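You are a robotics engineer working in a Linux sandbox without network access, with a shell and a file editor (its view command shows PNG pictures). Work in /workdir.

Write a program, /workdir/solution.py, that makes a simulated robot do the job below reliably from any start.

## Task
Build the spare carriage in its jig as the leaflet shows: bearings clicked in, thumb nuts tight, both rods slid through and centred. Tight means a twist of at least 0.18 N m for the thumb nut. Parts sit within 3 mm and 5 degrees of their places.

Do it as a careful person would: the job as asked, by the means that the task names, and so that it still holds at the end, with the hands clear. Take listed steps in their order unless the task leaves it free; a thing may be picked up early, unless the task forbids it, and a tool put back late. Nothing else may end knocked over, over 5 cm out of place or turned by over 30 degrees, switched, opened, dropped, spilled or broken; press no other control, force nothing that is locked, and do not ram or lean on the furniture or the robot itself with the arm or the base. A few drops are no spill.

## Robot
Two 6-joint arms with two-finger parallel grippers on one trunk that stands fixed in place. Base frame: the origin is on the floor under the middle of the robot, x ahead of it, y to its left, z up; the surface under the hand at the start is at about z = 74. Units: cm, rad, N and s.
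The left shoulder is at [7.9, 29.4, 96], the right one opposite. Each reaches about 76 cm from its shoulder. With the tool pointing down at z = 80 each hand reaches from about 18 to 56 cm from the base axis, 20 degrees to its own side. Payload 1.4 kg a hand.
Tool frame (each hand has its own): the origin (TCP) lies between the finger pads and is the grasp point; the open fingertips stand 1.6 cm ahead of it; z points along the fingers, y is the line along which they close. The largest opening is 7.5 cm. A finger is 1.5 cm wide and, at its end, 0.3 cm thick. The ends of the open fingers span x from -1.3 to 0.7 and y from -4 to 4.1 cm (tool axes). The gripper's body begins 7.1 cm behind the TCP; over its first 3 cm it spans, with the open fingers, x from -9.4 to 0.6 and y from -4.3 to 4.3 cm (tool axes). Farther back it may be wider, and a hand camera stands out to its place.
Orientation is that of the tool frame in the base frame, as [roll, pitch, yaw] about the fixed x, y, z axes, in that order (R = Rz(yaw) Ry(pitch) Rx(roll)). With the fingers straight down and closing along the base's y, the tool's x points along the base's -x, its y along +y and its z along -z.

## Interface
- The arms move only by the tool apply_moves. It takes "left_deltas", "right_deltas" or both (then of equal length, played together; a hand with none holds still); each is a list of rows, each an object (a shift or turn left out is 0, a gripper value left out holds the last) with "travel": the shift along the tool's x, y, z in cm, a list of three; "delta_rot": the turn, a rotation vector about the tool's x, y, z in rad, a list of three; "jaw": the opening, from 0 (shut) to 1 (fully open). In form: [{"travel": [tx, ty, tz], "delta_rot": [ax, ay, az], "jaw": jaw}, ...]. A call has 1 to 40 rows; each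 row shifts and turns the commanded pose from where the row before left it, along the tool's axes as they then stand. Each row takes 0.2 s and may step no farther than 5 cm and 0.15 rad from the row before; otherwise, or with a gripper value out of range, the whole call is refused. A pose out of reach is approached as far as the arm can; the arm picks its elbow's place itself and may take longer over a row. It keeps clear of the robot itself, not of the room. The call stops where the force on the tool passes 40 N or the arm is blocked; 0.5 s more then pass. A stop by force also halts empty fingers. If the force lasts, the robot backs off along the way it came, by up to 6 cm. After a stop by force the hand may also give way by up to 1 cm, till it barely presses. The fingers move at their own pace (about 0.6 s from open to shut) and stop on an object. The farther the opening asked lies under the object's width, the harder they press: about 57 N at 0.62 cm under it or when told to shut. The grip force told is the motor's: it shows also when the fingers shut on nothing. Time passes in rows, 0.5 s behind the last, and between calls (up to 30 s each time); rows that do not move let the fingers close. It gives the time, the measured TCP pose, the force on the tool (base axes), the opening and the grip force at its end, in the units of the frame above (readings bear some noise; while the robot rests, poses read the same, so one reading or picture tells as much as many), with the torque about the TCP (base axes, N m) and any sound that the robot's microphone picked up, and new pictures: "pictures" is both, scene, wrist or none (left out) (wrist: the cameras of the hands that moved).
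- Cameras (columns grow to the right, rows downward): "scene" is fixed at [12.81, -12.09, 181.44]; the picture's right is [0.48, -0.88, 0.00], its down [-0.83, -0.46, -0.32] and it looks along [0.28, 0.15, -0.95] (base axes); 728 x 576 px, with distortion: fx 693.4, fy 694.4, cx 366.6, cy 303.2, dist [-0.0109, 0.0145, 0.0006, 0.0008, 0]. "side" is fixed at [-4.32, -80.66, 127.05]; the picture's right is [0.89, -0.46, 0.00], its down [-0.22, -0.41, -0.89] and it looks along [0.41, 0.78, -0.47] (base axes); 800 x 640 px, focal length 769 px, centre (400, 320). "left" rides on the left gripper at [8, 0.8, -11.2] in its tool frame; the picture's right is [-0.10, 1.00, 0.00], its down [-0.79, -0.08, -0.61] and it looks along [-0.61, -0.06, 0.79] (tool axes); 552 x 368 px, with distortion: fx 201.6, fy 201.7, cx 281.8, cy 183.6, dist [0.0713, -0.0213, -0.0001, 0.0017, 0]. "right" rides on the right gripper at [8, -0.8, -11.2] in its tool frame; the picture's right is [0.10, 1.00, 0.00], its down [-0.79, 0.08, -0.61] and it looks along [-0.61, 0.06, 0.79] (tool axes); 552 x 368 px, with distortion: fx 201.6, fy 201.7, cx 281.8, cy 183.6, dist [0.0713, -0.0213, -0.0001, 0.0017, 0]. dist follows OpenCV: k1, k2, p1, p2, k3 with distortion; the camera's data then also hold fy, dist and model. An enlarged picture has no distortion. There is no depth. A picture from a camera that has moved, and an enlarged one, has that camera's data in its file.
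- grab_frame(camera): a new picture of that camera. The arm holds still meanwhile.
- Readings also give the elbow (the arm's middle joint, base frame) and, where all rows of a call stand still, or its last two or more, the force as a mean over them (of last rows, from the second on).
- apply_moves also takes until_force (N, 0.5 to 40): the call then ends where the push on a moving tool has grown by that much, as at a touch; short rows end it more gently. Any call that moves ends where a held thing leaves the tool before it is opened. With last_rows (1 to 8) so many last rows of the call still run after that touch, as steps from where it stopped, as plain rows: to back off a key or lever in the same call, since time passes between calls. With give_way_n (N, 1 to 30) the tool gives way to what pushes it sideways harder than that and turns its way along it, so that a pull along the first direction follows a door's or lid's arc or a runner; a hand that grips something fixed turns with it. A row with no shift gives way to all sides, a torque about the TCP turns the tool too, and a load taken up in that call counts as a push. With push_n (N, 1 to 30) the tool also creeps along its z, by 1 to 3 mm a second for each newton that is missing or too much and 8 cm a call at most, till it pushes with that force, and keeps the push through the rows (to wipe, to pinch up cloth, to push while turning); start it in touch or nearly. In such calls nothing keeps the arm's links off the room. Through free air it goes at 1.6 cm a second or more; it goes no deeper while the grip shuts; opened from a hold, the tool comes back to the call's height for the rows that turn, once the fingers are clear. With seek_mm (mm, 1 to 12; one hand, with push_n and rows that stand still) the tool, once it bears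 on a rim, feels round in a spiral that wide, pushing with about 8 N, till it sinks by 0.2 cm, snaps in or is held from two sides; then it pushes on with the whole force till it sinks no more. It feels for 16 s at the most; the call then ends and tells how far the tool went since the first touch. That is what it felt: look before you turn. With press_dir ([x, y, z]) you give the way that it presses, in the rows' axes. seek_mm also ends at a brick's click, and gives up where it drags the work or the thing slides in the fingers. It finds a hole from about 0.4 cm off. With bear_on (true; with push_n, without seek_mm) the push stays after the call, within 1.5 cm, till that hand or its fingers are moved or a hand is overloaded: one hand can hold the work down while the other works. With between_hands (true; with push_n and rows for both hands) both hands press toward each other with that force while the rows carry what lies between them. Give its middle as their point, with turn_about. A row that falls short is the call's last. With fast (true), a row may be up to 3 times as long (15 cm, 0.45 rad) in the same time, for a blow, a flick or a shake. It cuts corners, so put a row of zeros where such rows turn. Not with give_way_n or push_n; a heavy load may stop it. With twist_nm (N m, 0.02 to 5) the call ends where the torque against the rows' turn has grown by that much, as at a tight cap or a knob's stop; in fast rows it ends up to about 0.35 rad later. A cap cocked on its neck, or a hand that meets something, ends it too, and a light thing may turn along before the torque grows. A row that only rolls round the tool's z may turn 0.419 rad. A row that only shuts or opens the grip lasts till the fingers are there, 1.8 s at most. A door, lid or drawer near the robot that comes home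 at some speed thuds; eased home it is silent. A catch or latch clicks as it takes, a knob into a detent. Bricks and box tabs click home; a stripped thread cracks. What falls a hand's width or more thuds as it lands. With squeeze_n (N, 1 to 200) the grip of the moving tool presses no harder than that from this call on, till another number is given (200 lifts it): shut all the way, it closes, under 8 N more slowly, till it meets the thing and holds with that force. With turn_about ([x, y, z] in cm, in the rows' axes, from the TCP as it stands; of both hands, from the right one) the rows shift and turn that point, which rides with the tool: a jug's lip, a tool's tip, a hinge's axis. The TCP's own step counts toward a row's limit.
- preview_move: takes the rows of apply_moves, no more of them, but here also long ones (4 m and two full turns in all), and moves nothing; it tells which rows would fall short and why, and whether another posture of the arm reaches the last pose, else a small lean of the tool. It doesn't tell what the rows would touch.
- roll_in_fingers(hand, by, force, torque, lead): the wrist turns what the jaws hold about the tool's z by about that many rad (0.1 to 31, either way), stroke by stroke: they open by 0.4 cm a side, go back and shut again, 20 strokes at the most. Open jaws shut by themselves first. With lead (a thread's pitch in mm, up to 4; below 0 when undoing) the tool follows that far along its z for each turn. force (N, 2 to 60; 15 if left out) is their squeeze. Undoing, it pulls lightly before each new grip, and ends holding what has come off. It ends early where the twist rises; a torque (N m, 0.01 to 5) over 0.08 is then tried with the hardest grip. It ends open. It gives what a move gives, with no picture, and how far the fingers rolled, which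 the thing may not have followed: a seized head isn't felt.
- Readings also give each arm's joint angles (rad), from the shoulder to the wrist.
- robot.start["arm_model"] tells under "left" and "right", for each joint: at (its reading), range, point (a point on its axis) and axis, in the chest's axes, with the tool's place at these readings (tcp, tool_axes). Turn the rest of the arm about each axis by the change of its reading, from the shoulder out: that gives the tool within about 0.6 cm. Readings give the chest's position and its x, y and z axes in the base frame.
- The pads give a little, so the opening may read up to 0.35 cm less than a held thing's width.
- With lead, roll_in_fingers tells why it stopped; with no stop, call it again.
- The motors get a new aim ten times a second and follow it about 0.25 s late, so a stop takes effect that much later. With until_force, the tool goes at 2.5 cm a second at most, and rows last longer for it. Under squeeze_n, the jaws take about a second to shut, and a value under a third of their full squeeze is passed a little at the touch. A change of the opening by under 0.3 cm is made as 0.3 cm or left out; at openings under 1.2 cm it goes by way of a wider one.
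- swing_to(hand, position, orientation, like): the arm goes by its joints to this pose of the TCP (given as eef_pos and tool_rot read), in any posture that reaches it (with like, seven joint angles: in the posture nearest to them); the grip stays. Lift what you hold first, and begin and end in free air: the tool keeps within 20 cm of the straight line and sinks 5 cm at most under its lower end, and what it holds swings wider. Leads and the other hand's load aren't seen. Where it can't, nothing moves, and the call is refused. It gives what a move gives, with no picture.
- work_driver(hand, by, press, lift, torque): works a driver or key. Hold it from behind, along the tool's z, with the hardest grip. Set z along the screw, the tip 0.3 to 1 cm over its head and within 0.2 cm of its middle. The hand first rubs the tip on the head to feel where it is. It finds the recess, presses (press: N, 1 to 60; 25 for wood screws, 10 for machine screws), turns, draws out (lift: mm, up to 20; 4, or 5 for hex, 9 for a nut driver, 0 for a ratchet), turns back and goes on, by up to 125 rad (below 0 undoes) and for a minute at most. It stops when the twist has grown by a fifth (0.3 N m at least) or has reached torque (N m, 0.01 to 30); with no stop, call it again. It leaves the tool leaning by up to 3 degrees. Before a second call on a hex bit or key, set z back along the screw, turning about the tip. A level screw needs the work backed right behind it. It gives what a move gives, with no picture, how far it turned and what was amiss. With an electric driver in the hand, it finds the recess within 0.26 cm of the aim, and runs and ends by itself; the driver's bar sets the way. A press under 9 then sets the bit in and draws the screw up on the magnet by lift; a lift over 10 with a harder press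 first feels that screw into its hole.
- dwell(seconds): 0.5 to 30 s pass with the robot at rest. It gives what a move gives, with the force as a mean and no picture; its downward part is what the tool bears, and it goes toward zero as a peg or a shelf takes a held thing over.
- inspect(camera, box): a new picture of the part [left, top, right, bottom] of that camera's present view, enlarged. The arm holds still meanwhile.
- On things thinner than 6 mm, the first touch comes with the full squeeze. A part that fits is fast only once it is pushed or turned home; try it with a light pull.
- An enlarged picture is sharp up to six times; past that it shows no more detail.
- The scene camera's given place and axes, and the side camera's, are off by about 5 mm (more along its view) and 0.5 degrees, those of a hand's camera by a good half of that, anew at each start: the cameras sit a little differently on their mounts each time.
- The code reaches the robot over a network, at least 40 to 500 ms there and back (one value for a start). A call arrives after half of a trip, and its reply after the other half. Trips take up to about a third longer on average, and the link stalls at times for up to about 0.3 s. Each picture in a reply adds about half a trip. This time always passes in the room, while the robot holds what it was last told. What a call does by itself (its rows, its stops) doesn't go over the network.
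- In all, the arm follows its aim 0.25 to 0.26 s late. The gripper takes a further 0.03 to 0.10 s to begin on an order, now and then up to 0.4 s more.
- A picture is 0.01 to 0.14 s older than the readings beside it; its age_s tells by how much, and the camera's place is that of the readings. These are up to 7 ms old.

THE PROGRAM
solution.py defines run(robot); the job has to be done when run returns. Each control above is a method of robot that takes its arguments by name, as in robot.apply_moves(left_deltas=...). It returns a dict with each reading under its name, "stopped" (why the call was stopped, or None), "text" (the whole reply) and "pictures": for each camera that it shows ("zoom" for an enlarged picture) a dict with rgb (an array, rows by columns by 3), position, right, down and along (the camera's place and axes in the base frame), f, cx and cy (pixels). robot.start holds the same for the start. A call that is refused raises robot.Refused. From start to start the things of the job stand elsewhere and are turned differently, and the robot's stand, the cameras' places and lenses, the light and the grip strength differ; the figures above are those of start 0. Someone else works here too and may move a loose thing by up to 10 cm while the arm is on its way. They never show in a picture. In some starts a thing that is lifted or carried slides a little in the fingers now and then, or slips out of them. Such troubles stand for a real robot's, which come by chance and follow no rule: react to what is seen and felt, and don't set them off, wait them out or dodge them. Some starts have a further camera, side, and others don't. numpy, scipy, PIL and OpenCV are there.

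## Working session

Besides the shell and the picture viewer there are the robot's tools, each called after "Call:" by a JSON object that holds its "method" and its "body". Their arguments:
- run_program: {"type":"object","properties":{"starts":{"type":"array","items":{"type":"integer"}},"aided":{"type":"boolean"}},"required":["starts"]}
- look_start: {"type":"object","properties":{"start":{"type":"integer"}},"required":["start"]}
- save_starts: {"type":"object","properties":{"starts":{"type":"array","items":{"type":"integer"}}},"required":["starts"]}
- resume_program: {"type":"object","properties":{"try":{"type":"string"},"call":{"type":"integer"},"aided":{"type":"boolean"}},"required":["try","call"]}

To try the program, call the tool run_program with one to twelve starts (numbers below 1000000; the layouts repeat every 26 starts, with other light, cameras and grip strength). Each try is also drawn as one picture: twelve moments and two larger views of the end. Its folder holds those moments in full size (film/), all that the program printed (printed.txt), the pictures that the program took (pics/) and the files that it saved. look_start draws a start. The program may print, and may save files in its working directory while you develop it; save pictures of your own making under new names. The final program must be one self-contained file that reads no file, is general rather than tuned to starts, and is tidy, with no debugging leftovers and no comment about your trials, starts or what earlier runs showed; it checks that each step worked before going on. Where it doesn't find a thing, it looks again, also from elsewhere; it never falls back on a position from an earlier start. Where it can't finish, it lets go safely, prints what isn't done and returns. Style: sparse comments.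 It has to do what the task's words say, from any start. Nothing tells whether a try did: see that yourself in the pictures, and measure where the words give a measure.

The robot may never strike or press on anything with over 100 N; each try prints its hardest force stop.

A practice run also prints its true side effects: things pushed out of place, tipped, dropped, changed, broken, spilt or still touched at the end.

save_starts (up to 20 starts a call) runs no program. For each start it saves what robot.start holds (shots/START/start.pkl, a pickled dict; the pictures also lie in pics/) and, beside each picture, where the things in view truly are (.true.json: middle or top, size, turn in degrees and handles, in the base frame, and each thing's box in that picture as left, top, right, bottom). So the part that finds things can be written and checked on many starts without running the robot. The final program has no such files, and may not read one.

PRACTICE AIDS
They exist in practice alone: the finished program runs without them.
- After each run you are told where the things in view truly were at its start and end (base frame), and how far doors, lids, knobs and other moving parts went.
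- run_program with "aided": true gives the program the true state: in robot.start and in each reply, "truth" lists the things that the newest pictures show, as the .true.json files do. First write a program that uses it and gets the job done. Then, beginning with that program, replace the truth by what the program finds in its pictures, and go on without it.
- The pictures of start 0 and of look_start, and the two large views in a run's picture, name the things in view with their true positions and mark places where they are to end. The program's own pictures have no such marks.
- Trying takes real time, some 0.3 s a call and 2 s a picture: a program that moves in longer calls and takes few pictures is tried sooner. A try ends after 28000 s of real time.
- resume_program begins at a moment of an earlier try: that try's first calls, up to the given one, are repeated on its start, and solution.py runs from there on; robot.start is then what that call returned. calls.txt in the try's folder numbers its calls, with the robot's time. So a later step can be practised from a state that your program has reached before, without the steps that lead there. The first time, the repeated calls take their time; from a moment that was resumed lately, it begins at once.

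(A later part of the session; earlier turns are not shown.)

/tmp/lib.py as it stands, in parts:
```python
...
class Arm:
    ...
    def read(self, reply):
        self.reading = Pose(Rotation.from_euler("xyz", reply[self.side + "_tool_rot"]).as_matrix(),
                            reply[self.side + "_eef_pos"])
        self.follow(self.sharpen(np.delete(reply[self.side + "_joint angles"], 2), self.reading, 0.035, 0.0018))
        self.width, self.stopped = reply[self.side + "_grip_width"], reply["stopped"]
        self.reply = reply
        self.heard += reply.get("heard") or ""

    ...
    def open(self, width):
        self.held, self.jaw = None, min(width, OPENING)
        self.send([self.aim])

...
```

```bash
cd /workdir; cat src/e_find.py; ls tools; cat tools/lg.sh tools/ed.py
```

```text
# ---------------------------------------------------------------- finding things

CELL = 0.25
AREA = (14, -66, 96, 62)


def grid(z, cell=CELL, area=AREA):
    x, y = np.meshgrid(np.arange(area[0], area[2], cell), np.arange(area[1], area[3], cell), indexing="ij")
    return np.stack([x, y, np.full_like(x, z)], -1)


def look_up(pic, image, points):
    """The image's values at these points, and which of them the picture shows."""
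    uv = pic.project(points)
    seen = pic.inside(uv, 1) & (pic.pose.inv()(points)[..., 2] > 3)
    return sample(image, uv), seen & (sample(shade(pic, [pic.hand], 0.3), uv) < 0.5)


def shade(pic, scene, margin=0.0):
    """The part of the picture that these solids (with poses in the camera's axes) cover."""
    mask = np.zeros((pic.h, pic.w), np.uint8)
    for solids, pose in scene:
        for s in solids:
            local = pose(s.corners)
            if local[:, 2].max() > 2:
                hull = cv2.convexHull(np.round(pic.pixel(local)).astype(np.int32))
                cv2.fillConvexPoly(mask, hull, 1)
                width = round(2 * margin * pic.f / max(local[:, 2].mean(), 6))
                if width > 1:
                    cv2.polylines(mask, [hull], True, 1, width)
    return mask.astype(np.float32)


def chroma(rgb):
    light = np.log(rgb + 8)
    return np.stack([light[..., 0] - light[..., 1], light[..., 2] - light[..., 1]], -1)


def table_tint(pic, guess):
    hues = chroma(pic.smooth(0.8)[::4, ::4]).reshape(-1, 2)
    for reach in (0.16, 0.08):
        near = np.linalg.norm(hues - guess, axis=1) < reach
        if near.mean() > 0.15:
            guess = np.median(hues[near], 0)
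    return guess


def off_table(pic):
    """Each pixel's hue, as a difference from the table's."""
    return chroma(pic.smooth(max(0.8, pic.f / 700))) - table_tint(pic, pic.tint).astype(np.float32)


def glare(pic):
    """Wood or gold so bright that the picture's red is at its limit."""
    rgb = pic.smooth(0.8)
    return ramp(rgb[..., 0], 232, 246) * ramp(rgb[..., 2], 215, 195)


def colours(pic):
    """How far each pixel looks like the green table, like wood or gold, and like paper."""
    red, blue = np.moveaxis(off_table(pic), -1, 0)
    green = ramp(np.hypot(red, 0.7 * blue), 0.16, 0.09)
    warm = ramp(red, 0.18, 0.28) * ramp(blue - red, -0.2, -0.35)
    paper = ramp(red, 0.07, 0.13) * ramp(blue - red, -0.3, -0.2) * ramp(pic.smooth(0.8)[..., 1], 80, 120)
    bright = glare(pic)
    return np.stack([green * (1 - bright), np.maximum(warm, bright), paper * (1 - bright)], -1).astype(np.float32)


def mosaic(pics, z):
    """The colours on one level as seen from above, each place from its best view."""
    points, total, weights = grid(z), 0.0, 1e-30
    for pic in pics:
        view, seen = look_up(pic, colours(pic), points)
        ray = points - pic.pose.p
        weight = seen * (pic.f * np.abs(ray[..., 2]) / np.linalg.norm(ray, axis=-1) ** 3) ** 6
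        total, weights = total + view * weight[..., None], weights + weight
    return (total / weights[..., None]).astype(np.float32), points


def within(x, y, hx, hy):
    return (np.abs(x) < hx) & (np.abs(y) < hy)


def match(contrast, points, inside, around, yaws, size):
    """Where and how turned a shape stands out best from its surroundings."""
    u, v = np.meshgrid(*[np.arange(-size, size + 0.01, CELL)] * 2, indexing="ij")
    found = []
    for yaw in yaws:
        x, y = (u * math.cos(a) + v * math.sin(a) for a in (yaw, yaw + math.pi / 2))
        a, b = inside(x, y), around(x, y) & ~inside(x, y)
        score = cv2.filter2D(contrast, -1, (a / a.sum() - b / b.sum()).astype(np.float32), borderType=cv2.BORDER_CONSTANT)
        i = np.unravel_index(score.argmax(), score.shape)
        found.append((score[i] / 2, Pose(rot(yaw * UP), points[i])))
    return max(found, key=lambda f: f[0])


def covered(points, things, margin):
    """Which points lie over or under these things."""
    mask = np.zeros(points.shape[:-1], bool)
    for thing in things:
        local, corners = thing.pose.inv()(points), thing.kind.points
        mask |= np.all(np.abs(local - (corners.max(0) + corners.min(0)) / 2)[..., :2] < np.ptp(corners, axis=0)[:2] / 2 + margin, -1)
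    return mask


def find_slab(pics, z, hx, hy, taken):
    """Searches for a wooden or golden oblong away from the things already found."""
    view, points = mosaic(pics, z)
    contrast = np.where(covered(points, taken, 0.3), -0.3, view[..., 1] - view[..., 0]).astype(np.float32)
    return match(contrast, points, lambda x, y: within(x, y, hx, hy), lambda x, y: within(x, y, hx + 1.5, hy + 1.5),
                 np.arange(-90, 90, 3) * RAD, math.ceil(math.hypot(hx, hy)) + 2)


def find_rod(pics, table, taken):
    """Searches for a long thin stripe on the table."""
    view, points = mosaic(pics, TABLE + 0.4)
    thin = cv2.morphologyEx(1 - view[..., 0], cv2.MORPH_TOPHAT, cv2.getStructuringElement(cv2.MORPH_ELLIPSE, (9, 9)))
    thin[covered(points, taken, 0.3) | (inset(table, points) < 0.5)] = 0
    merit, pose = match(2 * thin, points, lambda x, y: within(x, y, 0.4, 10), lambda x, y: within(x, y, 1.4, 11),
                        np.arange(-90, 90, 1.5) * RAD, 12)
    return merit, pose @ Pose(ALONG)


def find_leaflet(pics):
    view, points = mosaic(pics, TABLE)
    return match(view[..., 2] - view[..., 0], points, lambda x, y: within(x - 0.6, y, 0.6, 21),
                 lambda x, y: within(x + 0.4, y, 1.6, 23), np.arange(-45, 45, 1.5) * RAD, 24)


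def find_table(pics):
    """The outline of the table's top, as far as it was seen."""
    view, points = mosaic(pics, TABLE)
    green = cv2.morphologyEx((view[..., 0] > 0.5).astype(np.uint8), cv2.MORPH_OPEN, np.ones((5, 5)))
    labels, n = ndimage.label(green)
    large = np.flatnonzero(np.bincount(labels.ravel(), minlength=n + 1)[1:] > 1500) + 1
    hull = cv2.convexHull(points[np.isin(labels, large)][:, :2].astype(np.float32))
    return prism(cv2.approxPolyDP(hull, 0.4, True)[:, 0], TABLE - 1, TABLE, ANY)


def inset(table, points):
    """How far these points lie inside the table's outline."""
    return np.min(table.offsets[:-2] - points @ table.normals[:-2].T, -1)


def find_jig(pic):
    """Searches a picture for four dark clips on a yellow plate; gives the best fit."""
    cell = 0.4
    points = grid(DECK + 0.3, cell)
    warm, seen = look_up(pic, colours(pic)[..., 1], points)
    u, v = np.meshgrid(*[np.arange(-24, 25) * cell] * 2, indexing="ij")
    found = []
    for yaw in np.arange(-90, 90, 10) * RAD:
        for scale in (0.88, 1.0, 1.13):
            x, y = (np.abs(u * math.cos(a) + v * math.sin(a)) / scale for a in (yaw, yaw + math.pi / 2))
            clips = within(x - 4.2, y - 3.6, 1.0, 1.4)
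            plate = within(x, y, 7, 7.5) & ~within(x - 4.2, y - 3.6, 1.5, 2.0)
            score = cv2.filter2D(warm * seen, -1, (plate / plate.sum() - clips / clips.sum()).astype(np.float32))
            i = np.unravel_index(score.argmax(), score.shape)
            found.append((score[i], yaw, scale, vec(*points[i][:2], DECK)))
    fits = []
    for _, yaw, scale, place in sorted(found, key=lambda f: -f[0])[:6]:
        pose = pic.pose.inv() @ Pose(rot(yaw * UP), place)
        pose = slide(pic, JIG, Pose(pose.R, pose.p / scale), [pic.hand], 12, turns=np.arange(-2, 3) * 0.04)
        fits.append(Fit([pic], JIG, pose, stiffness(3, 0.08), [pic.hand], reaches=(10, 7, 4, 2.5)))
    return max(fits, key=lambda fit: fit.support * min(fit.count, 150))


def rod_end(pics, pose, others, end, span):
    """How far along the axis one end of a rod is seen from where it should be, and how clearly."""
    shifts, steps = np.arange(-span, span + 0.01, 0.04), vec(-1, 0, 1)
    score = -3 * np.abs(shifts)
    for pic in pics:
        def strength(outline, points):
            uv = pic.pixel(pose(points))
            return (ramp(outline.response(uv, steps, 1.0).max(1), 3, 14) - 0.4) * pic.inside(uv, 3)

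        sides = Outline(pic, [cylinder(0.4, end * (10 - span), end * (10 + span), STEEL, n=16)], pose, others)
        sides.keep(np.abs(end * sides.points[:, 2] - 10) < span - 0.01)
        if len(sides.points):
            score += (end * (sides.points[:, 2] - shifts[:, None]) < 10) @ strength(sides, sides.points)
        rim = Outline(pic, ROD.solids, pose, others, 2.0, margin=-100)
        rim.keep(end * rim.points[:, 2] > 9.85)
        if len(rim.points):
            score += [np.sum(strength(rim, rim.points + s * UP) - strength(rim, rim.points * (0.4, 0.4, 1) + s * UP))
                      for s in shifts]
    shift = shifts[score.argmax()]
    return shift, score.max() - score[np.abs(shifts - shift) > 0.35].max()


def attitudes(kind):
    """The directions in which a loose part's axis may point."""
    rings = [(0, 1), (28, 6), (58, 10)] + ([(90, 12), (180, 1)] if kind is NUT else [(90, 24)])
    return [math.cos(tilt * RAD) * UP + math.sin(tilt * RAD) * level(2 * math.pi * k / n)
            for tilt, n in rings for k in range(n // 2 if n == 24 else n)]


def floor_at(things, point):
    """The height of what a part at this place rests on."""
    tops = [TABLE]
    for t in things:
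        if t.kind in (BOARD, HOLDER, CARRIAGE, COVER, COVER_REST, ROD_REST):
            slab, local = t.kind.solids[0].corners, t.pose.inv()(point)
            top = t.pose.p[2] + slab[:, 2].max()
            if within(local[0], local[1], *slab[:, :2].max(0)) and (t.kind is not COVER or point[2] > top - 1):
                tops.append(top + 0.3 * (t.kind is CARRIAGE and within(abs(local[0]) - 4.2, abs(local[1]) - 3.6, 0.9, 1.3)))
    return max(tops)


class PartFinder:
    """Finds small parts in one picture by their hue, and fits their outlines."""

    def __init__(self, pic, things, table, doubt=0.5):
        self.pic, self.things, self.table = pic, things, table
        seen = lambda kinds: [(t.kind.solids, pic.pose.inv() @ t.pose) for t in things if t.kind in kinds]
        self.hue = off_table(pic)
        wood = shade(pic, seen([BOARD, HOLDER, COVER, COVER_REST, ROD_REST]), doubt) > 0
        warm = wood & (colours(pic)[..., 1] > 0.8)
        tint = np.median(self.hue[warm], 0) if warm.sum() > 400 else vec(0.34, -0.23)
        distance = np.linalg.norm(self.hue, axis=2)
        distance[wood] = np.minimum(distance, np.linalg.norm(self.hue - tint, axis=2) - 0.04)[wood]
        distance[wood & (glare(pic) > 0.5) & (self.hue[..., 1] > tint[1] - 0.15)] = 0
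        mounted = [(t.kind.solids, pic.pose.inv() @ t.pose) for t in things if t.mounted]
        dark = [([s for s in solids if s.material[-1] != WOOD and s.material[-1] != GOLD], pose)
                for solids, pose in seen([CARRIAGE, HOLDER, ROD, LEAFLET])]
        self.hidden = np.maximum(shade(pic, dark + mounted, doubt), shade(pic, [pic.hand], 0.25))
        light = pic.smooth(0.8)[..., 1]
        black = ramp(light / np.median(light), 0.33, 0.22)
        self.odd = (np.maximum(ramp(distance, 0.06, 0.15), black) * (1 - self.hidden)).astype(np.float32)
        self.others = [pic.hand] + seen([BOARD, HOLDER, COVER])

    def shows(self, point):
        uv = self.pic.project(footprint(point, 1.0, 0.5))
        return self.pic.inside(uv).all() and sample(self.hidden, uv).mean() < 0.15

    def seeds(self):
        points = grid(TABLE + 1)
        odd, seen = look_up(self.pic, self.odd, points)
        odd = cv2.GaussianBlur(odd * seen * (inset(self.table, points) > -0.5), (0, 0), 0.45 / CELL)
        peaks = (odd > 0.3) & (odd == cv2.dilate(odd, np.ones((9, 9))))
        found = []
        for point in points[peaks][np.argsort(-odd[peaks])]:
            if inset(self.table, point) > 0.3 and all(norm(point - p) > 1.3 for p in found):
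                found.append(point)
        return found

    def kinds(self, uv, scale):
        """The kinds of part that have the hue seen here."""
        around = uv + 0.5 * scale * np.stack(np.meshgrid(*[np.linspace(-1, 1, 7)] * 2), -1)
        odd = sample(self.odd, around) > 0.5
        if odd.sum() < 6:
            return []
        red, blue = np.median(sample(self.hue, around)[odd], 0)
        if blue - red > 0.45:
            return [IDLER]
        return [NUT] if blue < -0.15 else [NUT, BEARING, SPACER]

    def outlines(self, kind, uv, scale):
        """Poses at which this kind's silhouette covers the odd pixels, the best first."""
        pic, k, m = self.pic, scale / 12, 48
        around = uv + k * np.stack(np.meshgrid(*[np.arange(-m, m + 1)] * 2), -1)
        known = (1 - sample(self.hidden, around)) * pic.inside(around)
        odd = (sample(self.odd, around) * known + 0.3 * (1 - known)).astype(np.float32)
        floor, found = floor_at(self.things, pic.on_level(uv, TABLE + 1.3)), []
        for axis in attitudes(kind):
            z = floor + kind.extent(axis)
            pose, mask = Pose(about(axis), pic.on_level(uv, z)), np.zeros((69, 69), np.uint8)
            for s in kind.solids:
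                px = (pic.project(pose(s.corners)) - uv) / k + 34
                cv2.fillConvexPoly(mask, cv2.convexHull(np.round(px * 8).astype(np.int32)), 1, shift=3)
            rim = cv2.dilate(mask, np.ones((9, 9))) - mask
            score = cv2.matchTemplate(odd, (mask / mask.sum() - rim / rim.sum()).astype(np.float32), cv2.TM_CCORR)
            v, u = np.unravel_index(score.argmax(), score.shape)
            usual = abs(axis[2]) < 0.1 if kind is BEARING else axis[2] > 0.99
            found.append((score[v, u] + 0.04 * usual, Pose(pose.R, pic.on_level(uv + k * vec(u - 14, v - 14), z))))
        return sorted(found, key=lambda f: -f[0])

    def face(self, kind, pose):
        """Brightness round the bore at the end that faces the camera, against the surroundings."""
        pic, light = self.pic, self.pic.smooth(0.8)[..., 1]
        facing = -unit(pose.p) @ pose.R[:, 2]
        uv = pic.pixel(pose(ring(0.8 if kind is NUT else 0.5, math.copysign(kind.half, facing), 16)))
        uv = uv[pic.inside(uv) & (sample(self.hidden, uv) < 0.5)]
        near = (shade(pic, [(kind.solids, pose)], 1.5) > 0) & (self.odd < 0.2) & (self.hidden < 0.5)
        if abs(facing) < 0.3 or len(uv) < 6 or not near.any():
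            return None
        return np.median(sample(light, uv)) / np.percentile((np.where(self.hue[..., 0] > 0.2, 0.85, 1) * light)[near], 70)

    def shine(self, kind, pose):
        """How streaky the part's side is, from 0 (matt) to 1 (polished)."""
        side = np.vstack([ring(kind.radius, z * kind.half, 48) for z in (-0.5, 0, 0.5)])
        front = (side * (1, 1, 0)) @ pose.R.T @ -unit(pose.p) > 0.45 * kind.radius
        light = np.log(sample(self.pic.smooth(0.8), self.pic.pixel(pose(side)))[:, 1] + 8)
        streaks = np.abs(light - np.roll(light, 2))[front & np.roll(front, 2)]
        return ramp(streaks.mean(), 0.07, 0.14) if len(streaks) > 8 else 0.5

    def likeness(self, kind, pose, grey):
        """A bearing shines and has dark ends, a spacer is matt and bright, and a nut is grey only where it glares."""
        upward = abs((self.pic.pose.R @ pose.R)[2, 2])
        usual = 0.1 * (upward < 0.25 if kind is BEARING else upward > 0.95)
        if not grey:
            return usual
        if kind is BEARING:
            usual -= 0.18 * (1 - self.shine(kind, pose))
        elif kind is SPACER:
            usual -= 0.35 * self.shine(kind, pose) + 0.12 * (upward < 0.95)
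        face = self.face(kind, pose)
        if face is None:
            return usual + {BEARING: 0.0, SPACER: -0.15, NUT: -0.6}[kind]
        bounds = {BEARING: (1.0, 0.65), SPACER: (0.5 + 0.1 * upward, 0.75 + 0.15 * upward), NUT: (1.0, 1.25)}[kind]
        return usual + 0.6 * ramp(face, *bounds) - 0.55

    def part_at(self, point, tries=2):
        pic, uv = self.pic, self.pic.project(point)
        scale, found = pic.f / pic.pose.inv()(point)[2], []
        kinds = self.kinds(uv, scale)
        for kind in kinds:
            for score, pose in self.outlines(kind, uv, scale)[:tries]:
                if score > 0.4:
                    firm = stiffness(vec(0.5, 0.5, 0.3), 0.15, pic.pose.R.T)
                    fit = Fit([pic], kind.solids, pic.pose.inv() @ pose, firm, self.others, spacing=max(1.5, scale / 12),
                              reaches=(max(3, 0.3 * scale), max(2.5, 0.12 * scale), 2.5))
                    merit = score + fit.support * min(1, fit.count / 40) + self.likeness(kind, fit.pose, len(kinds) > 1)
                    known = any(t.kind is kind and not t.mounted and norm(t.pose.p - pose.p) < 1.5 for t in self.things)
                    found.append(Thing(kind, pic.pose @ fit.pose, merit + 0.12 * known))
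                    found[-1].info = (score, fit.support, fit.count, merit); found[-1].fit = fit  #DBG
        return max(found, key=lambda t: t.merit, default=None)

    def parts(self):
        found = [self.part_at(seed) for seed in self.seeds()]
        return distinct([t for t in found if t and t.merit > 1.15])


def distinct(things, apart=1.4):
    """The best of those that stand at one place."""
    kept = []
    for thing in sorted(things, key=lambda t: -t.merit):
        if all(norm((thing.pose.p - t.pose.p)[:2]) > apart for t in kept):
            kept.append(thing)
    return kept
cam.py
dbg.py
ed.py
ev.py
evall.py
lay.py
lg.sh
load.py
mock.py
mont.py
planall.py
refine.py
show.py
show2.py
surveys.py
tr.py
#!/bin/bash
# lg.sh RUN t0 t1 : the log without clutter
grep -v "travel\|  seen \|part \|text [a-z]* stops so far: [0-9]*$" runs/$1*/log.txt | awk -v a=${2:-0} -v b=${3:-99999} '$1>=a && $1<=b' | cut -c1-${4:-170}
def sub(f,a,b):
    f='/workdir/src/'+f if '/' not in f else f
    s=open(f).read(); assert s.count(a)==1,(f,s.count(a),a); open(f,'w').write(s.replace(a,b))
def between(f,a,b,new):
    """replace from the start of a up to (not including) b; b=None: to the end"""
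    f='/workdir/src/'+f if '/' not in f else f
    s=open(f).read(); assert s.count(a)==1,(f,s.count(a),a); i=s.index(a); j=s.index(b,i+1) if b else len(s)
    open(f,'w').write(s[:i]+new+s[j:])
```

```bash
cd /workdir; cat src/b_vision.py
```

```text
# ---------------------------------------------------------------- pictures and model fitting

ANY, DARK, GOLD, WOOD, STEEL, BLUE, WHITE, BRASS, SKIP = range(9)
TINT = {DARK: (40, 38, 40), GOLD: (200, 160, 80), WOOD: (200, 150, 95), BLUE: (25, 55, 130),
        WHITE: (200, 195, 180), BRASS: (170, 120, 30), ANY: (130, 150, 115)}


def contrast_table():
    """For two materials, the colour change expected across their border (zero: any change)."""
    table = np.zeros((9, 9, 3), np.float32)
    for a in TINT:
        for b in TINT:
            if a != b and (DARK in (a, b) or not {a, b} & {BRASS, WHITE}):
                table[a, b] = unit(vec(*TINT[b]) - vec(*TINT[a]))
    return table


CONTRAST = contrast_table()


class Picture:
    """An undistorted picture; pose is the camera's (x right, y down, z along the view)."""

    def __init__(self, data):
        self.f, self.c = float(data["f"]), vec(data["cx"], data["cy"])
        rgb = data["rgb"]
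        self.h, self.w = rgb.shape[:2]
        if "dist" in data:
            K = np.array([[self.f, 0, self.c[0]], [0, data["fy"], self.c[1]], [0, 0, 1]])
            rgb = cv2.undistort(rgb, K, np.asarray(data["dist"], float), None,
                                np.array([[self.f, 0, self.c[0]], [0, self.f, self.c[1]], [0, 0, 1]]))
        self.rgb = rgb.astype(np.float32)
        u, _, v = np.linalg.svd(np.array([data["right"], data["down"], data["along"]], float).T)
        self.pose = Pose(u @ v, data["position"])
        self.blurred = {}

    def smooth(self, sigma):
        if sigma not in self.blurred:
            self.blurred[sigma] = cv2.GaussianBlur(self.rgb, (0, 0), sigma)
        return self.blurred[sigma]

    def pixel(self, local):
        return self.f * local[..., :2] / np.maximum(local[..., 2:], 0.5) + self.c

    def project(self, points):
        return self.pixel(self.pose.inv()(points))

    def rays(self, uv):
        n = (np.asarray(uv, float) - self.c) / self.f
        return np.concatenate([n, np.ones_like(n[..., :1])], -1)

    def on_level(self, uv, z):
        d = self.rays(uv) @ self.pose.R.T
        return self.pose.p + d * ((z - self.pose.p[2]) / np.minimum(d[..., 2:], -1e-3))

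    def inside(self, uv, margin=0):
        return np.all((uv >= margin) & (uv <= vec(self.w, self.h) - 1 - margin), -1)


def sample(image, uv):
    uv = np.asarray(uv, np.float32)
    flat = uv.reshape(len(uv), -1, 2)
    out = cv2.remap(image, flat[..., 0], flat[..., 1], cv2.INTER_LINEAR, borderMode=cv2.BORDER_REPLICATE)
    return out.reshape(uv.shape[:-1] + image.shape[2:])


class Solid:
    """A convex solid between two rings of corners."""

    def __init__(self, low, high, side, cap=None, creased=False):
        n = len(low)
        self.corners = np.vstack([low, high]).astype(float)
        self.creased = creased
        c, i = self.corners, np.arange(n)
        j = (i + 1) % n
        cap_normal = lambda r: np.cross(r - r.mean(0), np.roll(r, -1, 0) - r.mean(0)).sum(0)
        normals = np.vstack([np.cross(c[j + n] - c[i], c[i + n] - c[j]), cap_normal(c[:n]), cap_normal(c[n:])])
        normals /= np.linalg.norm(normals, axis=1)[:, None]
        middles = np.vstack([(c[i] + c[j] + c[i + n] + c[j + n]) / 4, c[:n].mean(0), c[n:].mean(0)])
        normals *= np.sign(np.sum(normals * (middles - c.mean(0)), 1))[:, None]
        self.normals, self.offsets = normals, np.sum(normals * middles, 1)
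        self.material = np.array([side] * n + [side if cap is None else cap] * 2)
        self.edges = np.vstack([np.c_[i, j, i, i * 0 + n], np.c_[i + n, j + n, i, i * 0 + n + 1],
                                np.c_[j, j + n, i, j]])

    def placed(self, pose):
        other = copy.copy(self)
        other.corners, other.normals = pose(self.corners), self.normals @ pose.R.T
        other.offsets = self.offsets + other.normals @ pose.p
        return other

    def hit(self, eye, rays):
        slope = rays @ self.normals.T
        t = (self.offsets - self.normals @ eye) / np.where(np.abs(slope) < 1e-9, 1e-9, slope)
        enter = np.where(slope < 0, t, -np.inf)
        face = enter.argmax(1)
        near = enter[np.arange(len(rays)), face]
        far = np.where(slope >= 0, t, np.inf).min(1)
        return np.where((near < far) & (near > 0), near, np.inf), self.material[face]


def prism(outline, z0, z1, side, cap=None, **kw):
    outline = np.asarray(outline, float)
    return Solid(np.c_[outline, np.full(len(outline), z0)], np.c_[outline, np.full(len(outline), z1)], side, cap, **kw)


def oblong(x, y, hx, hy, radius=0.0):
    signs = ((1, 1), (-1, 1), (-1, -1), (1, -1))
    steps = np.linspace(0, math.pi / 2, 4) if radius else [0]
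    return np.array([(x + sx * (hx - radius) + radius * math.cos(a + k * math.pi / 2),
                      y + sy * (hy - radius) + radius * math.sin(a + k * math.pi / 2))
                     for k, (sx, sy) in enumerate(signs) for a in steps])


def ring(radius, z, n=32, x=0.0, y=0.0):
    a = np.arange(n) * 2 * math.pi / n
    r = radius * 2 / (1 + math.cos(math.pi / n))
    return np.c_[x + r * np.cos(a), y + r * np.sin(a), np.full(n, z)]


def cylinder(radius, z0, z1, side, cap=None, n=32, x=0.0, y=0.0, top=None, **kw):
    return Solid(ring(radius, z0, n, x, y), ring(top or radius, z1, n, x, y), side, cap, **kw)


def cast(pic, scene, uv):
    """Depth and material seen at these pixels; scene lists (solids, pose in the camera's axes)."""
    depth, material = np.full(len(uv), np.inf), np.full(len(uv), ANY)
    rays = pic.rays(uv)
    for solids, pose in scene:
        eye = pose.inv().p
        for s in solids:
            local = pose(s.corners)
            if local[:, 2].max() < 0.5:
                continue
            px = pic.pixel(local)
            lo, hi = px.min(0), px.max(0)
            near = np.flatnonzero((uv[:, 0] >= lo[0]) & (uv[:, 0] <= hi[0]) & (uv[:, 1] >= lo[1]) & (uv[:, 1] <= hi[1]))
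            if len(near):
                t, m = s.hit(eye, rays[near] @ pose.R)
                nearer = t < depth[near]
                depth[near[nearer]], material[near[nearer]] = t[nearer], m[nearer]
    return depth, material


class Outline:
    """Points on the borders of a body that a picture should show."""

    def __init__(self, pic, solids, pose, others=(), spacing=4.0, clear=2.5, margin=3):
        eye = pose.inv().p
        a, b, inward, crease = [], [], [], []
        for s in solids:
            front = s.normals @ eye > s.offsets
            v0, v1, f0, f1 = s.edges.T
            rim = front[f0] != front[f1]
            fold = front[f0] & front[f1] & (f1 >= len(s.normals) - 2)
            fold &= (s.material[f0] != s.material[f1]) | s.creased
            keep = (rim | fold) & (s.material[0] != SKIP)
            a.append(s.corners[v0[keep]])
            b.append(s.corners[v1[keep]])
            inward.append(np.tile(s.corners.mean(0), (keep.sum(), 1)))
            crease.append(np.full(keep.sum(), s.creased))
        a, b, inward, crease = map(np.concatenate, (a, b, inward, crease))
        pa, pb = pic.pixel(pose(a)), pic.pixel(pose(b))
        length = np.minimum(np.linalg.norm(pb - pa, axis=1), 2000)
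        start = np.r_[0, np.cumsum(length)]
        s = np.arange(spacing / 2, start[-1], spacing)
        e = np.searchsorted(start, s, "right") - 1
        points = a[e] + (b - a)[e] * ((s - start[e]) / length[e])[:, None]
        local = pose(points)
        uv = pic.pixel(local)
        ok = pic.inside(uv, margin) & (local[:, 2] > 2)
        e, points, local, uv = e[ok], points[ok], local[ok], uv[ok]
        t = pic.pixel(local + 1e-3 * (b - a)[e] @ pose.R.T) - uv
        n = np.c_[t[:, 1], -t[:, 0]] / np.maximum(np.linalg.norm(t, axis=1), 1e-12)[:, None]
        n *= np.where(np.sum(n * (pic.pixel(pose(inward[e])) - uv), 1) > 0, -1, 1)[:, None]
        offsets = vec(-clear, -0.3, 0.3, clear)
        depth, m = cast(pic, [(solids, pose), *others], (uv + offsets[:, None, None] * n).reshape(-1, 2))
        depth, m = depth.reshape(4, -1), m.reshape(4, -1)
        slack = 0.2 + 4 * local[:, 2] / pic.f
        ok = (np.minimum(depth[1], depth[2]) > local[:, 2] - slack) & (np.minimum(depth[1], depth[2]) < local[:, 2] + 1)
        ok &= (m[1] != m[2]) | crease[e]
        ok &= (m[0] == m[1]) & (m[2] == m[3]) & (m[1] != SKIP) & (m[2] != SKIP)
        ok &= ~(np.isin(m[1], (GOLD, WOOD)) & np.isin(m[2], (GOLD, WOOD)))
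        self.pic, self.points, self.normals = pic, points[ok], n[ok]
        self.inner, self.outer = m[1][ok], m[2][ok]

    def keep(self, mask):
        self.points, self.normals, self.inner, self.outer = (
            x[mask] for x in (self.points, self.normals, self.inner, self.outer))
        return self

    def response(self, uv, steps, sigma):
        """Strength of the expected kind of edge at steps along the normals."""
        image, n = self.pic.smooth(sigma), self.normals[:, None]
        at = uv[:, None] + steps[None, :, None] * n
        slope = (sample(image, at + sigma * n) - sample(image, at - sigma * n))
        expected = CONTRAST[self.inner, self.outer]
        size = np.linalg.norm(slope, axis=2)
        along = np.einsum("nsc,nc->ns", slope, expected)
        return np.where(expected.any(1)[:, None], np.maximum(along, 0), size) * self.pic.inside(at, 1)

    def search(self, pose, reach):
        """The nearest strong edge along each normal, and how far it is to be trusted."""
        uv = self.pic.pixel(pose(self.points))
        step = max(0.5, reach / 12)
        steps = np.arange(-reach - step, reach + 1.5 * step, step)
        r = self.response(uv, steps, 1.0 if reach < 8 else 1.8)
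        peak = (r[:, 1:-1] >= r[:, :-2]) & (r[:, 1:-1] > r[:, 2:])
        merit = np.sqrt(r[:, 1:-1]) * peak * np.exp(-0.5 * (steps[1:-1] / reach) ** 2)
        k, i = merit.argmax(1) + 1, np.arange(len(uv))
        left, mid, right = r[i, k - 1], r[i, k], r[i, k + 1]
        shift = steps[k] + step * np.clip(0.5 * (right - left) / np.maximum(2 * mid - left - right, 1e-6), -1, 1)
        trust = np.clip((mid - 4) / 20, 0, 1) * (merit.max(1) > 0)
        return uv + shift[:, None] * self.normals, trust


def stiffness(shift, turn, axes=np.eye(3)):
    """Information matrix of a pose from its spreads (cm, rad) along the columns of axes."""
    W = np.zeros((6, 6))
    W[:3, :3] = axes @ np.diag(np.ones(3) / np.square(shift)) @ axes.T
    W[3:, 3:] = axes @ np.diag(np.ones(3) / np.square(turn)) @ axes.T
    return W


class Fit:
    """Fits a body's pose (camera axes) to the edges in pictures taken from one place."""

    def __init__(self, pics, solids, pose, firmness, others=(), reaches=(10, 5, 2.5), prior=None,
                 choose=None, spacing=4.0):
        prior = prior or pose
        self.pose, self.support, self.count, self.information = pose, 0.0, 0, firmness
        for reach in reaches:
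            self.outlines = [Outline(p, solids, self.pose, others, spacing) for p in pics]
            self.outlines = [o for o in (o.keep(choose(o)) if choose else o for o in self.outlines) if len(o.points)]
            if not self.outlines:
                self.support, self.count = 0.0, 0
                return
            for _ in range(2):
                self.settle([o.search(self.pose, reach) for o in self.outlines], reach, prior, firmness)

    def settle(self, found, reach, prior, firmness):
        trust = np.concatenate([t for _, t in found])
        self.count = len(trust)
        for scale in np.geomspace(reach, max(1.0, reach / 2.5), 4):
            rows, misses = [], []
            for o, (target, _) in zip(self.outlines, found):
                X = self.pose(o.points)
                g = o.pic.f / X[:, 2:] * np.c_[o.normals, -np.sum(o.normals * X[:, :2], 1) / X[:, 2]]
                rows.append(np.c_[g, np.cross(X - self.pose.p, g)])
                misses.append(np.sum((target - o.pic.pixel(X)) * o.normals, 1))
            J, self.miss = np.vstack(rows), np.concatenate(misses)
            self.weight = trust / (1 + (self.miss / scale) ** 2) ** 2
            w = self.weight / (0.25 * scale ** 2 * (1 + self.count / 40))
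            self.information = J.T @ (J * w[:, None]) + firmness
            pull = np.r_[prior.p - self.pose.p, rotvec(prior.R @ self.pose.R.T)]
            d = np.linalg.solve(self.information, J.T @ (w * self.miss) + firmness @ pull)
            self.pose = Pose(rot(d[3:]) @ self.pose.R, self.pose.p + d[:3])
        self.good = (np.abs(self.miss) < 1.3) & (trust > 0.2)
        self.support = float(self.good.mean())


def slide(pic, solids, pose, others, span, choose=None, turns=(0.0,)):
    """Coarse search: turns the camera, by up to span pixels, till the body's outline lies on edges."""
    k = max(1, int(round(span / 24)))
    image = cv2.resize(pic.smooth(0.8 * k), None, fx=1 / k, fy=1 / k, interpolation=cv2.INTER_AREA)
    gx, gy = (cv2.Sobel(image, cv2.CV_32F, dx, 1 - dx, scale=0.25) for dx in (1, 0))
    m = int(span / k) + 1
    pad = lambda g: np.pad(g, ((3 * m, 3 * m), (3 * m, 3 * m), (0, 0)))
    gx, gy = pad(gx), pad(gy)
    o = Outline(pic, solids, pose, others, 5.0, clear=1.0, margin=-span)
    o.keep(choose(o) if choose else np.ones(len(o.points), bool))
    if len(o.points) < 8:
        return pose
    o.keep(np.linspace(0, len(o.points) - 1, min(len(o.points), 220)).astype(int))
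    expected = CONTRAST[o.inner, o.outer].astype(float)
    best, middle = (-1.0, pose), unit(pose(o.points).mean(0))
    d = np.arange(-m, m + 1)
    nearness = np.exp(-0.25 * (d[:, None] ** 2 + d ** 2) / m ** 2)
    for turn in turns:
        turned = pose.turned(turn * middle, np.zeros(3))
        at = np.round((pic.pixel(turned(o.points)) + 0.5) / k - 0.5).astype(int) + 3 * m
        at = np.clip(at, m, np.array(gx.shape[1::-1]) - m - 1)
        total = np.zeros((2 * m + 1, 2 * m + 1))
        for (u, v), n, e in zip(at, o.normals, expected):
            window = np.s_[v - m:v + m + 1, u - m:u + m + 1]
            g = n[0] * gx[window] + n[1] * gy[window]
            total += np.minimum(np.maximum(g @ e, 0) if e.any() else np.linalg.norm(g, axis=2), 40)
        total = cv2.GaussianBlur(total, (0, 0), 0.8) * nearness
        v, u = np.unravel_index(total.argmax(), total.shape)
        if total[v, u] > best[0]:
            aim = unit(pic.rays(pic.pixel(middle * 10) + k * vec(u - m, v - m)))
            best = total[v, u], turned.turned(np.cross(middle, aim), np.zeros(3))
    return best[1]
```

```bash
cd /workdir; grep CHECKPOINT runs/017_start2002/log.txt | awk '{printf "%s %s %s %s | ", $1,$2,$4,$5} END{print ""}'; head -5 runs/017_start2002/calls.txt; ls runs/017_start2002; python - <<'P'
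import re,collections
L=open('/workdir/runs/017_start2002/calls.txt').read().split('\n')
print(L[200:215])
P
```

```text
78 c49 bearing call | 111 c62 held call | 128 c74 let go | 140 c83 bearing call | 156 c93 held call | 180 c113 let go | 196 c126 bearing call | 217 c141 held call | 234 c156 let go | 248 c167 bearing call | 270 c180 held call | 297 c200 let go | 344 c233 held call | 362 c251 let go | 379 c264 idler call | 397 c276 held call | 441 c309 let go | 441 c310 idler call | 464 c322 held call | 486 c340 let go | 486 c341 idler call | 502 c351 held call | 522 c366 let go | 522 c367 idler call | 540 c378 held call | 563 c396 let go | 563 c397 spacer call | 594 c413 held call | 610 c426 let go | 610 c427 spacer call | 638 c443 held call | 668 c467 let go | 668 c468 cover call | 695 c482 held call | 714 c497 let go | 714 c498 nut call | 752 c519 held call | 802 c561 let go | 1159 c704 nut call | 1189 c719 held call | 1213 c735 let go | 1579 c857 rod call | 1600 c870 held call | 1659 c915 let go | 1726 c966 held call | 1821 c1039 let go | 2040 c1194 held call | 2070 c1217 let go | 2173 c1293 held call | 2202 c1315 let go | 
1 0.8 s swing_to
2 1.7 s swing_to
3 1.9 s inspect
4 2.1 s inspect
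5 3.1 s swing_to
calls.txt
film
film.png
log.pkl
log.txt
pics
printed.txt
solution.py
states.pkl
['201 296.9 s inspect', '202 304.4 s apply_moves', '203 305.3 s swing_to', '204 310.0 s apply_moves', '205 310.1 s inspect', '206 310.8 s inspect', '207 312.9 s apply_moves', '208 313.9 s apply_moves', '209 314.1 s inspect', '210 315.5 s apply_moves', '211 316.6 s apply_moves', '212 317.7 s apply_moves', '213 318.8 s apply_moves', '214 320.7 s apply_moves', '215 322.0 s apply_moves']
```

```bash
cd /workdir; tools/lg.sh 017_start2002 0 1000 150 | grep -v "sight\|refit\|glimpse" | head -150
```

```text
    10 c9 jig 0.91 498
    78 c49 fixtures [('jig', 0.0, array([ 48.03, -10.7 ])), ('parts board', 0.85, array([50.  , 14.75])), ('cover rest', 0.88, array([36.25, -0.5 ])),
    78 c49 CHECKPOINT bearing call 49
    78 c49 plan bearing [43.55  0.67 74.75] [-0.87  0.49  0.  ] right margin 1.00 merit 2.53 z [ 0.13  0.23 -0.97] y [-0.87  0.49  0.  ]
   100 c53 plan bearing [43.71  0.59 74.75] [-0.86  0.51 -0.  ] right margin 1.00 merit 2.51 z [ 0.13  0.22 -0.97] y [-0.86  0.51  0.  ]
   104 c56 measure bearing 0.74 184 [-0.03 -0.03 -0.18] [-0.87  0.49  0.01]
   108 c59 at grip [ 0.02  0.   -0.19]
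   109 c60 shut 2.35 of 2.40
   111 c62 held bearing 0.93 136 1 [-0.05  0.04 -0.03  0.53  1.73 -0.14] w 2.35
   111 c62 CHECKPOINT held call 62
   117 c65 held bearing 0.90 122 1 [-0.02 -0.    0.03  0.58  1.96  0.28] w 2.35
   119 c68 held bearing 0.87 131 1 [ 0.03  0.   -0.05 -0.44 -3.62 -0.3 ] w 2.35
   119 c68 register 0.83 808 [-0.07  0.07  0.  ] [-0.06 -0.24 -0.01]
   119 c68 line up [ 0.04  0.07 -0.56]
   125 c72 on clip [-0.01  0.02 -0.01]
   128 c74 CHECKPOINT let go call 74
   128 c75 seen at bearing [0.77 0.66] 116 [ 0.01 -0.1   0.05  0.01 -0.56  0.22]
   128 c75 click right 15.00 54.87
   135 c80 press 6  [0.37 0.2  0.26] [-2.2, 0.1, 8.9]
   137 c81    text right heard: snap
   137 c81 press 14 snap [0.46 0.25 0.42] [4.5, 3.9, 20.3]
   140 c83 CHECKPOINT bearing call 83
   140 c83 plan bearing [ 34.93 -15.65  74.84] [ 0.61  0.79 -0.07] right margin 1.00 merit 2.68 z [-0.27  0.21 -0.94] y [0.61 0.79 0.  ]
   146 c85 plan bearing [ 35.06 -14.96  74.75] [0.6 0.8 0. ] right margin 1.00 merit 2.64 z [-0.27  0.21 -0.94] y [0.6 0.8 0. ]
   149 c88 measure bearing 0.82 171 [-0.06  0.12 -0.23] [0.6  0.8  0.01]
   152 c90 at grip [-0.01 -0.04 -0.01]
   154 c91 shut 2.37 of 2.40
   156 c93 held bearing 0.77 119 1 [ 0.03  0.04 -0.12  0.03  1.43  0.51] w 2.37
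   156 c93 CHECKPOINT held call 93
   161 c96 held bearing 0.82 97 1 [ 0.01  0.   -0.01 -0.33 -0.05 -0.12] w 2.37
   163 c99 held bearing 0.91 106 5 [-0.33 -0.01  0.47 -0.74 -6.55 -0.47] w 2.37
   163 c99 register 0.89 829 [-0.06  0.01 -0.03] [-0.4  -0.22  0.06]
   163 c99 line up [-0.5   0.12  0.41]
   165 c102 held bearing 0.84 128 2 [-0.06 -0.01  0.25  0.37  0.77  0.38] w 2.37
   165 c102 register 0.82 893 [-0.06  0.06  0.03] [-0.01 -0.16 -0.07]
   165 c102 line up [0.04 0.29 1.35]
   177 c111 on clip [ 0.04  0.05 -0.14]
   180 c113 CHECKPOINT let go call 113
   180 c114 seen at bearing [0.78 0.77] 116 [0.01 0.01 0.06 0.24 4.24 0.54]
   180 c114 click right 10.00 52.23
   190 c122 press 6  [ 0.2  -0.03 -0.01] [3.3, 0.5, 11.7]
   191 c123 press 14  [0.45 0.06 0.3 ] [6.6, 2.8, 19.2]
   193 c124    text right heard: snap
   193 c124 press 16 snap [0.47 0.06 0.34] [3.0, 1.0, 20.8]
   196 c126 CHECKPOINT bearing call 126
   196 c126 plan bearing [29.76 -4.58 74.75] [0.12 0.99 0.  ] right margin 1.00 merit 2.81 z [-0.26  0.03 -0.97] y [0.12 0.99 0.  ]
   201 c128 plan bearing [30.13 -4.4  74.75] [0.11 0.99 0.  ] right margin 1.00 merit 2.64 z [-0.09  0.01 -1.  ] y [0.11 0.99 0.  ]
   205 c131 measure bearing 0.68 181 [-0.5   0.09  0.03] [0.11 0.99 0.03]
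   214 c138 at grip [-0.15 -0.13 -0.01]
   215 c139 shut 2.35 of 2.40
   217 c141 held bearing 0.65 153 1 [-0.05  0.04  0.09 -0.31  0.98 -0.78] w 2.35
   217 c141 CHECKPOINT held call 141
   220 c144 held bearing 0.91 138 1 [  0.13   0.    -0.18  -0.16 -10.85   0.22] w 2.35
   222 c147 held bearing 0.72 125 1 [ 0.01 -0.01  0.06  0.62  0.61  0.44] w 2.35
   222 c147 register 0.91 768 [ 0.03  0.11 -0.03] [ 0.24 -0.29  0.1 ]
   222 c147 line up [-0.16  0.13  0.13]
   231 c154 on clip [0.03 0.06 0.05]
   234 c156 CHECKPOINT let go call 156
   234 c157 seen at bearing [0.79 0.81] 122 [-0.1  -0.1   0.12  0.04  3.34  0.55]
   234 c157 click right 5.00 48.04
   242 c163 press 6  [ 0.26  0.09 -0.03] [1.5, 0.8, 12.3]
   244 c164 press 14  [0.48 0.13 0.13] [4.9, 2.0, 19.0]
   245 c165    text right heard: snap
   245 c165 press 16 snap [0.64 0.19 0.24] [5.3, 0.8, 20.9]
   248 c167 CHECKPOINT bearing call 167
   248 c167 plan bearing [41.93 30.24 74.75] [-0.84  0.54  0.  ] left margin 1.00 merit 2.20 z [ 0.35  0.54 -0.77] y [-0.84  0.54  0.  ]
   258 c171 plan bearing [42.29 30.76 74.75] [-0.85  0.52  0.  ] left margin 1.00 merit 2.18 z [ 0.33  0.55 -0.77] y [-0.85  0.52  0.  ]
   262 c174 measure bearing 0.74 150 [-0.35 -0.46 -0.14] [-0.86  0.51  0.02]
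   266 c177 at grip [0.01 0.05 0.06]
   268 c178 shut 2.35 of 2.40
   270 c180 held bearing 0.88 152 1 [ 0.07  0.03 -0.25 -1.38  6.1   0.31] w 2.35
   270 c180 CHECKPOINT held call 180
   277 c183 held bearing 0.88 158 1 [ 0.07  0.02 -0.07  0.1  -0.12 -0.37] w 2.35
   279 c186 held bearing 0.87 159 1 [-0.03 -0.01  0.02  0.39 15.37  0.3 ] w 2.35
   279 c186 register 0.86 1170 [-0.06  0.05 -0.12] [0.02 0.05 0.05]
   279 c186 line up [-0.2  -0.04 -0.12]
   287 c192 on clip [-0.06  0.06 -0.45]
   289 c195 held bearing 0.69 155 1 [ 0.01 -0.    0.01  0.22  6.31 -0.23] w 2.35
   289 c195 register 0.86 1419 [ 0.13 -0.13  0.15] [-0.22 -0.16  0.18]
   289 c195 line up [ 0.21 -0.26  1.15]
   293 c198 on clip [ 0.1  -0.05 -0.03]
   297 c200 CHECKPOINT let go call 200
   297 c201 seen at bearing [0.66 0.44] 155 [-0.05  0.04  0.08 -4.99  0.04 -0.58]
   297 c201 NOT DONE bearing
   297 c201 plan bearing [ 43.75 -14.22  77.43] [ 0.02  1.   -0.09] right margin 1.00 merit 2.36 z [ 0.  0. -1.] y [0.02 1.   0.  ]
   310 c206 measure bearing 0.79 147 [ 0.11 -0.13 -0.05] [ 0.03  1.   -0.09]
   310 c206 plan bearing [ 43.86 -14.35  77.45] [ 0.03  1.   -0.09] right margin 1.00 merit 2.38 z [ 0.  0. -1.] y [0.03 1.   0.  ]
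   314 c209 measure bearing 0.79 108 [-0.04  0.   -0.03] [ 0.03  1.   -0.08]
   321 c214 at grip [-0.07  0.04  0.02]
   322 c215 shut 3.00 of 2.40
   326 c217 plan bearing [ 43.82 -14.35  77.45] [ 0.03  1.   -0.08] right margin 1.00 merit 2.39 z [ 0.  0. -1.] y [0.03 1.   0.  ]
   328 c220 measure bearing 0.82 148 [ 0.03  0.01 -0.06] [ 0.03  1.   -0.08]
   328 c220 plan bearing [ 43.84 -14.33  77.44] [ 0.03  1.   -0.08] right margin 1.00 merit 2.39 z [ 0.  0. -1.] y [0.03 1.   0.  ]
   332 c223 measure bearing 0.76 122 [0.03 0.06 0.1 ] [ 0.01  1.   -0.05]
   341 c230 at grip [0.15 0.09 0.22]
   342 c231 shut 2.37 of 2.40
   344 c233 held bearing 0.90 111 1 [-0.04  0.04  0.05  0.66  2.89  0.43] w 2.37
   344 c233 CHECKPOINT held call 233
   346 c236 held bearing 0.86 113 1 [-0.03  0.01  0.03 -0.41 -1.72 -0.26] w 2.37
   348 c239 held bearing 0.77 110 1 [-0.07  0.01  0.11 -0.66  5.24 -0.32] w 2.37
   348 c239 register 0.93 706 [ 0.16  0.14 -0.03] [-0.12 -0.12  0.18]
   348 c239 line up [-0.36 -0.04  0.06]
   350 c242 held bearing 0.78 112 1 [-0.03  0.    0.05 -0.09 -0.81 -0.05] w 2.37
   350 c242 register 0.92 683 [ 0.   -0.02 -0.08] [-0.04 -0.08 -0.06]
   350 c242 line up [-0.2   0.11  0.24]
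   359 c249 on clip [-0.11 -0.11 -0.01]
   362 c251 CHECKPOINT let go call 251
   362 c252 seen at bearing [0.86 0.83] 129 [-0.09 -0.04  0.14  0.18  2.68  0.19]
   362 c252 click right 5.00 44.99
   373 c260 press 6  [ 0.2   0.03 -0.03] [0.7, 1.0, 9.9]
   374 c261 press 14  [0.31 0.04 0.07] [2.0, 0.5, 19.0]
   376 c262    text right heard: snap
   376 c262 press 16 snap [0.37 0.02 0.12] [-0.8, -1.5, 20.4]
   379 c264 CHECKPOINT idler call 264
   379 c264 plan idler [27.33  9.97 74.7 ] [-0. -0.  1.] right margin 1.00 merit 2.96 z [ 0.  0. -1.] y [-0.87  0.5   0.  ]
   384 c266 plan idler [27.34  9.93 74.7 ] [-0. -0.  1.] right margin 1.00 merit 2.96 z [ 0.  0. -1.] y [-0.87  0.5   0.  ]
   387 c269 measure idler 0.92 237 [0.01 0.04 0.46] [-0.   -0.02  1.  ]
   393 c273 at grip [-0.07 -0.18 -0.12]
   395 c274 shut 1.72 of 1.80
   397 c276 held idler 0.90 216 1 [-0.03  0.02 -0.06 -0.74 -1.07  0.08] w 1.72
   397 c276 CHECKPOINT held call 276
   406 c279 held idler 0.87 216 1 [ 0.01 -0.   -0.02 -0.01  0.01  0.06] w 1.72
   408 c282 held idler 0.91 217 1 [-0.   -0.    0.01  0.03  0.01  0.25] w 1.72
   408 c282 register 0.87 945 [0.05 0.03 0.04] [ 0.   -0.38  0.02]
   408 c282 line up [ 0.18 -0.01 -0.13]
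   414 c287 lined [-0.14 -0.12  0.03]
   416 c288 entering (0, 0) [-0.17 -0.18  0.06]
   418 c291 held idler 0.90 218 1 [-0.    0.   -0.01  0.08 -0.12  0.15] w 1.72
   418 c291 register 0.88 968 [-0.11  0.01 -0.02] [-0.08  0.03  0.1 ]
   418 c291 line up [-0.11 -0.07  0.18]
   424 c296 lined [-0.16 -0.09 -0.18]
   426 c297 entering (0, 0) [-0.45 -0.18  0.04]
   428 c300 held idler 0.89 218 1 [ 0.    0.   -0.    0.07  0.01  0.16] w 1.72
   428 c300 register 0.87 959 [ 0.03 -0.01  0.01] [-0.02 -0.    0.01]
   428 c300 line up [-0.24 -0.02 -0.02]
   434 c305 lined [-0.12 -0.03 -0.11]
   436 c306 entering (0.13, 0) [ 0.   -0.07  0.67]
   438 c307 down [-0.05 -0.1  -0.6 ]
   441 c309 CHECKPOINT let go call 309
   441 c310 seen at idler [0.91 0.9  0.22] 202 [ 0.02 -0.07 -0.09 -0.21  0.03  0.29]
   441 c310 CHECKPOINT idler call 310
   441 c310 plan idler [59.2  19.67 74.7 ] [-0. -0.  1.] left margin 1.00 merit 2.52 z [ 0.56 -0.1  -0.82] y [0.17 0.98 0.  ]
   453 c314 plan idler [59.43 19.43 74.7 ] [0. 0. 1.] left margin 1.00 merit 2.52 z [ 0.56 -0.1  -0.82] y [0.17 0.98 0.  ]
   457 c317 measure idler 0.89 268 [-0.05  0.01 -0.18] [ 0. -0.  1.]
   460 c319 at grip [-0.04 -0.03 -0.1 ]
   462 c320 shut 1.70 of 1.80
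   464 c322 held idler 0.87 241 3 [-0.16 -0.01  0.02  0.22 -0.26  0.23] w 1.70
   464 c322 CHECKPOINT held call 322
   469 c325 held idler 0.89 240 1 [-0.   -0.    0.01  0.22 -0.03  0.26] w 1.70
   471 c328 held idler 0.78 241 1 [ 0.01  0.   -0.01  0.06 -0.03  0.18] w 1.70
```

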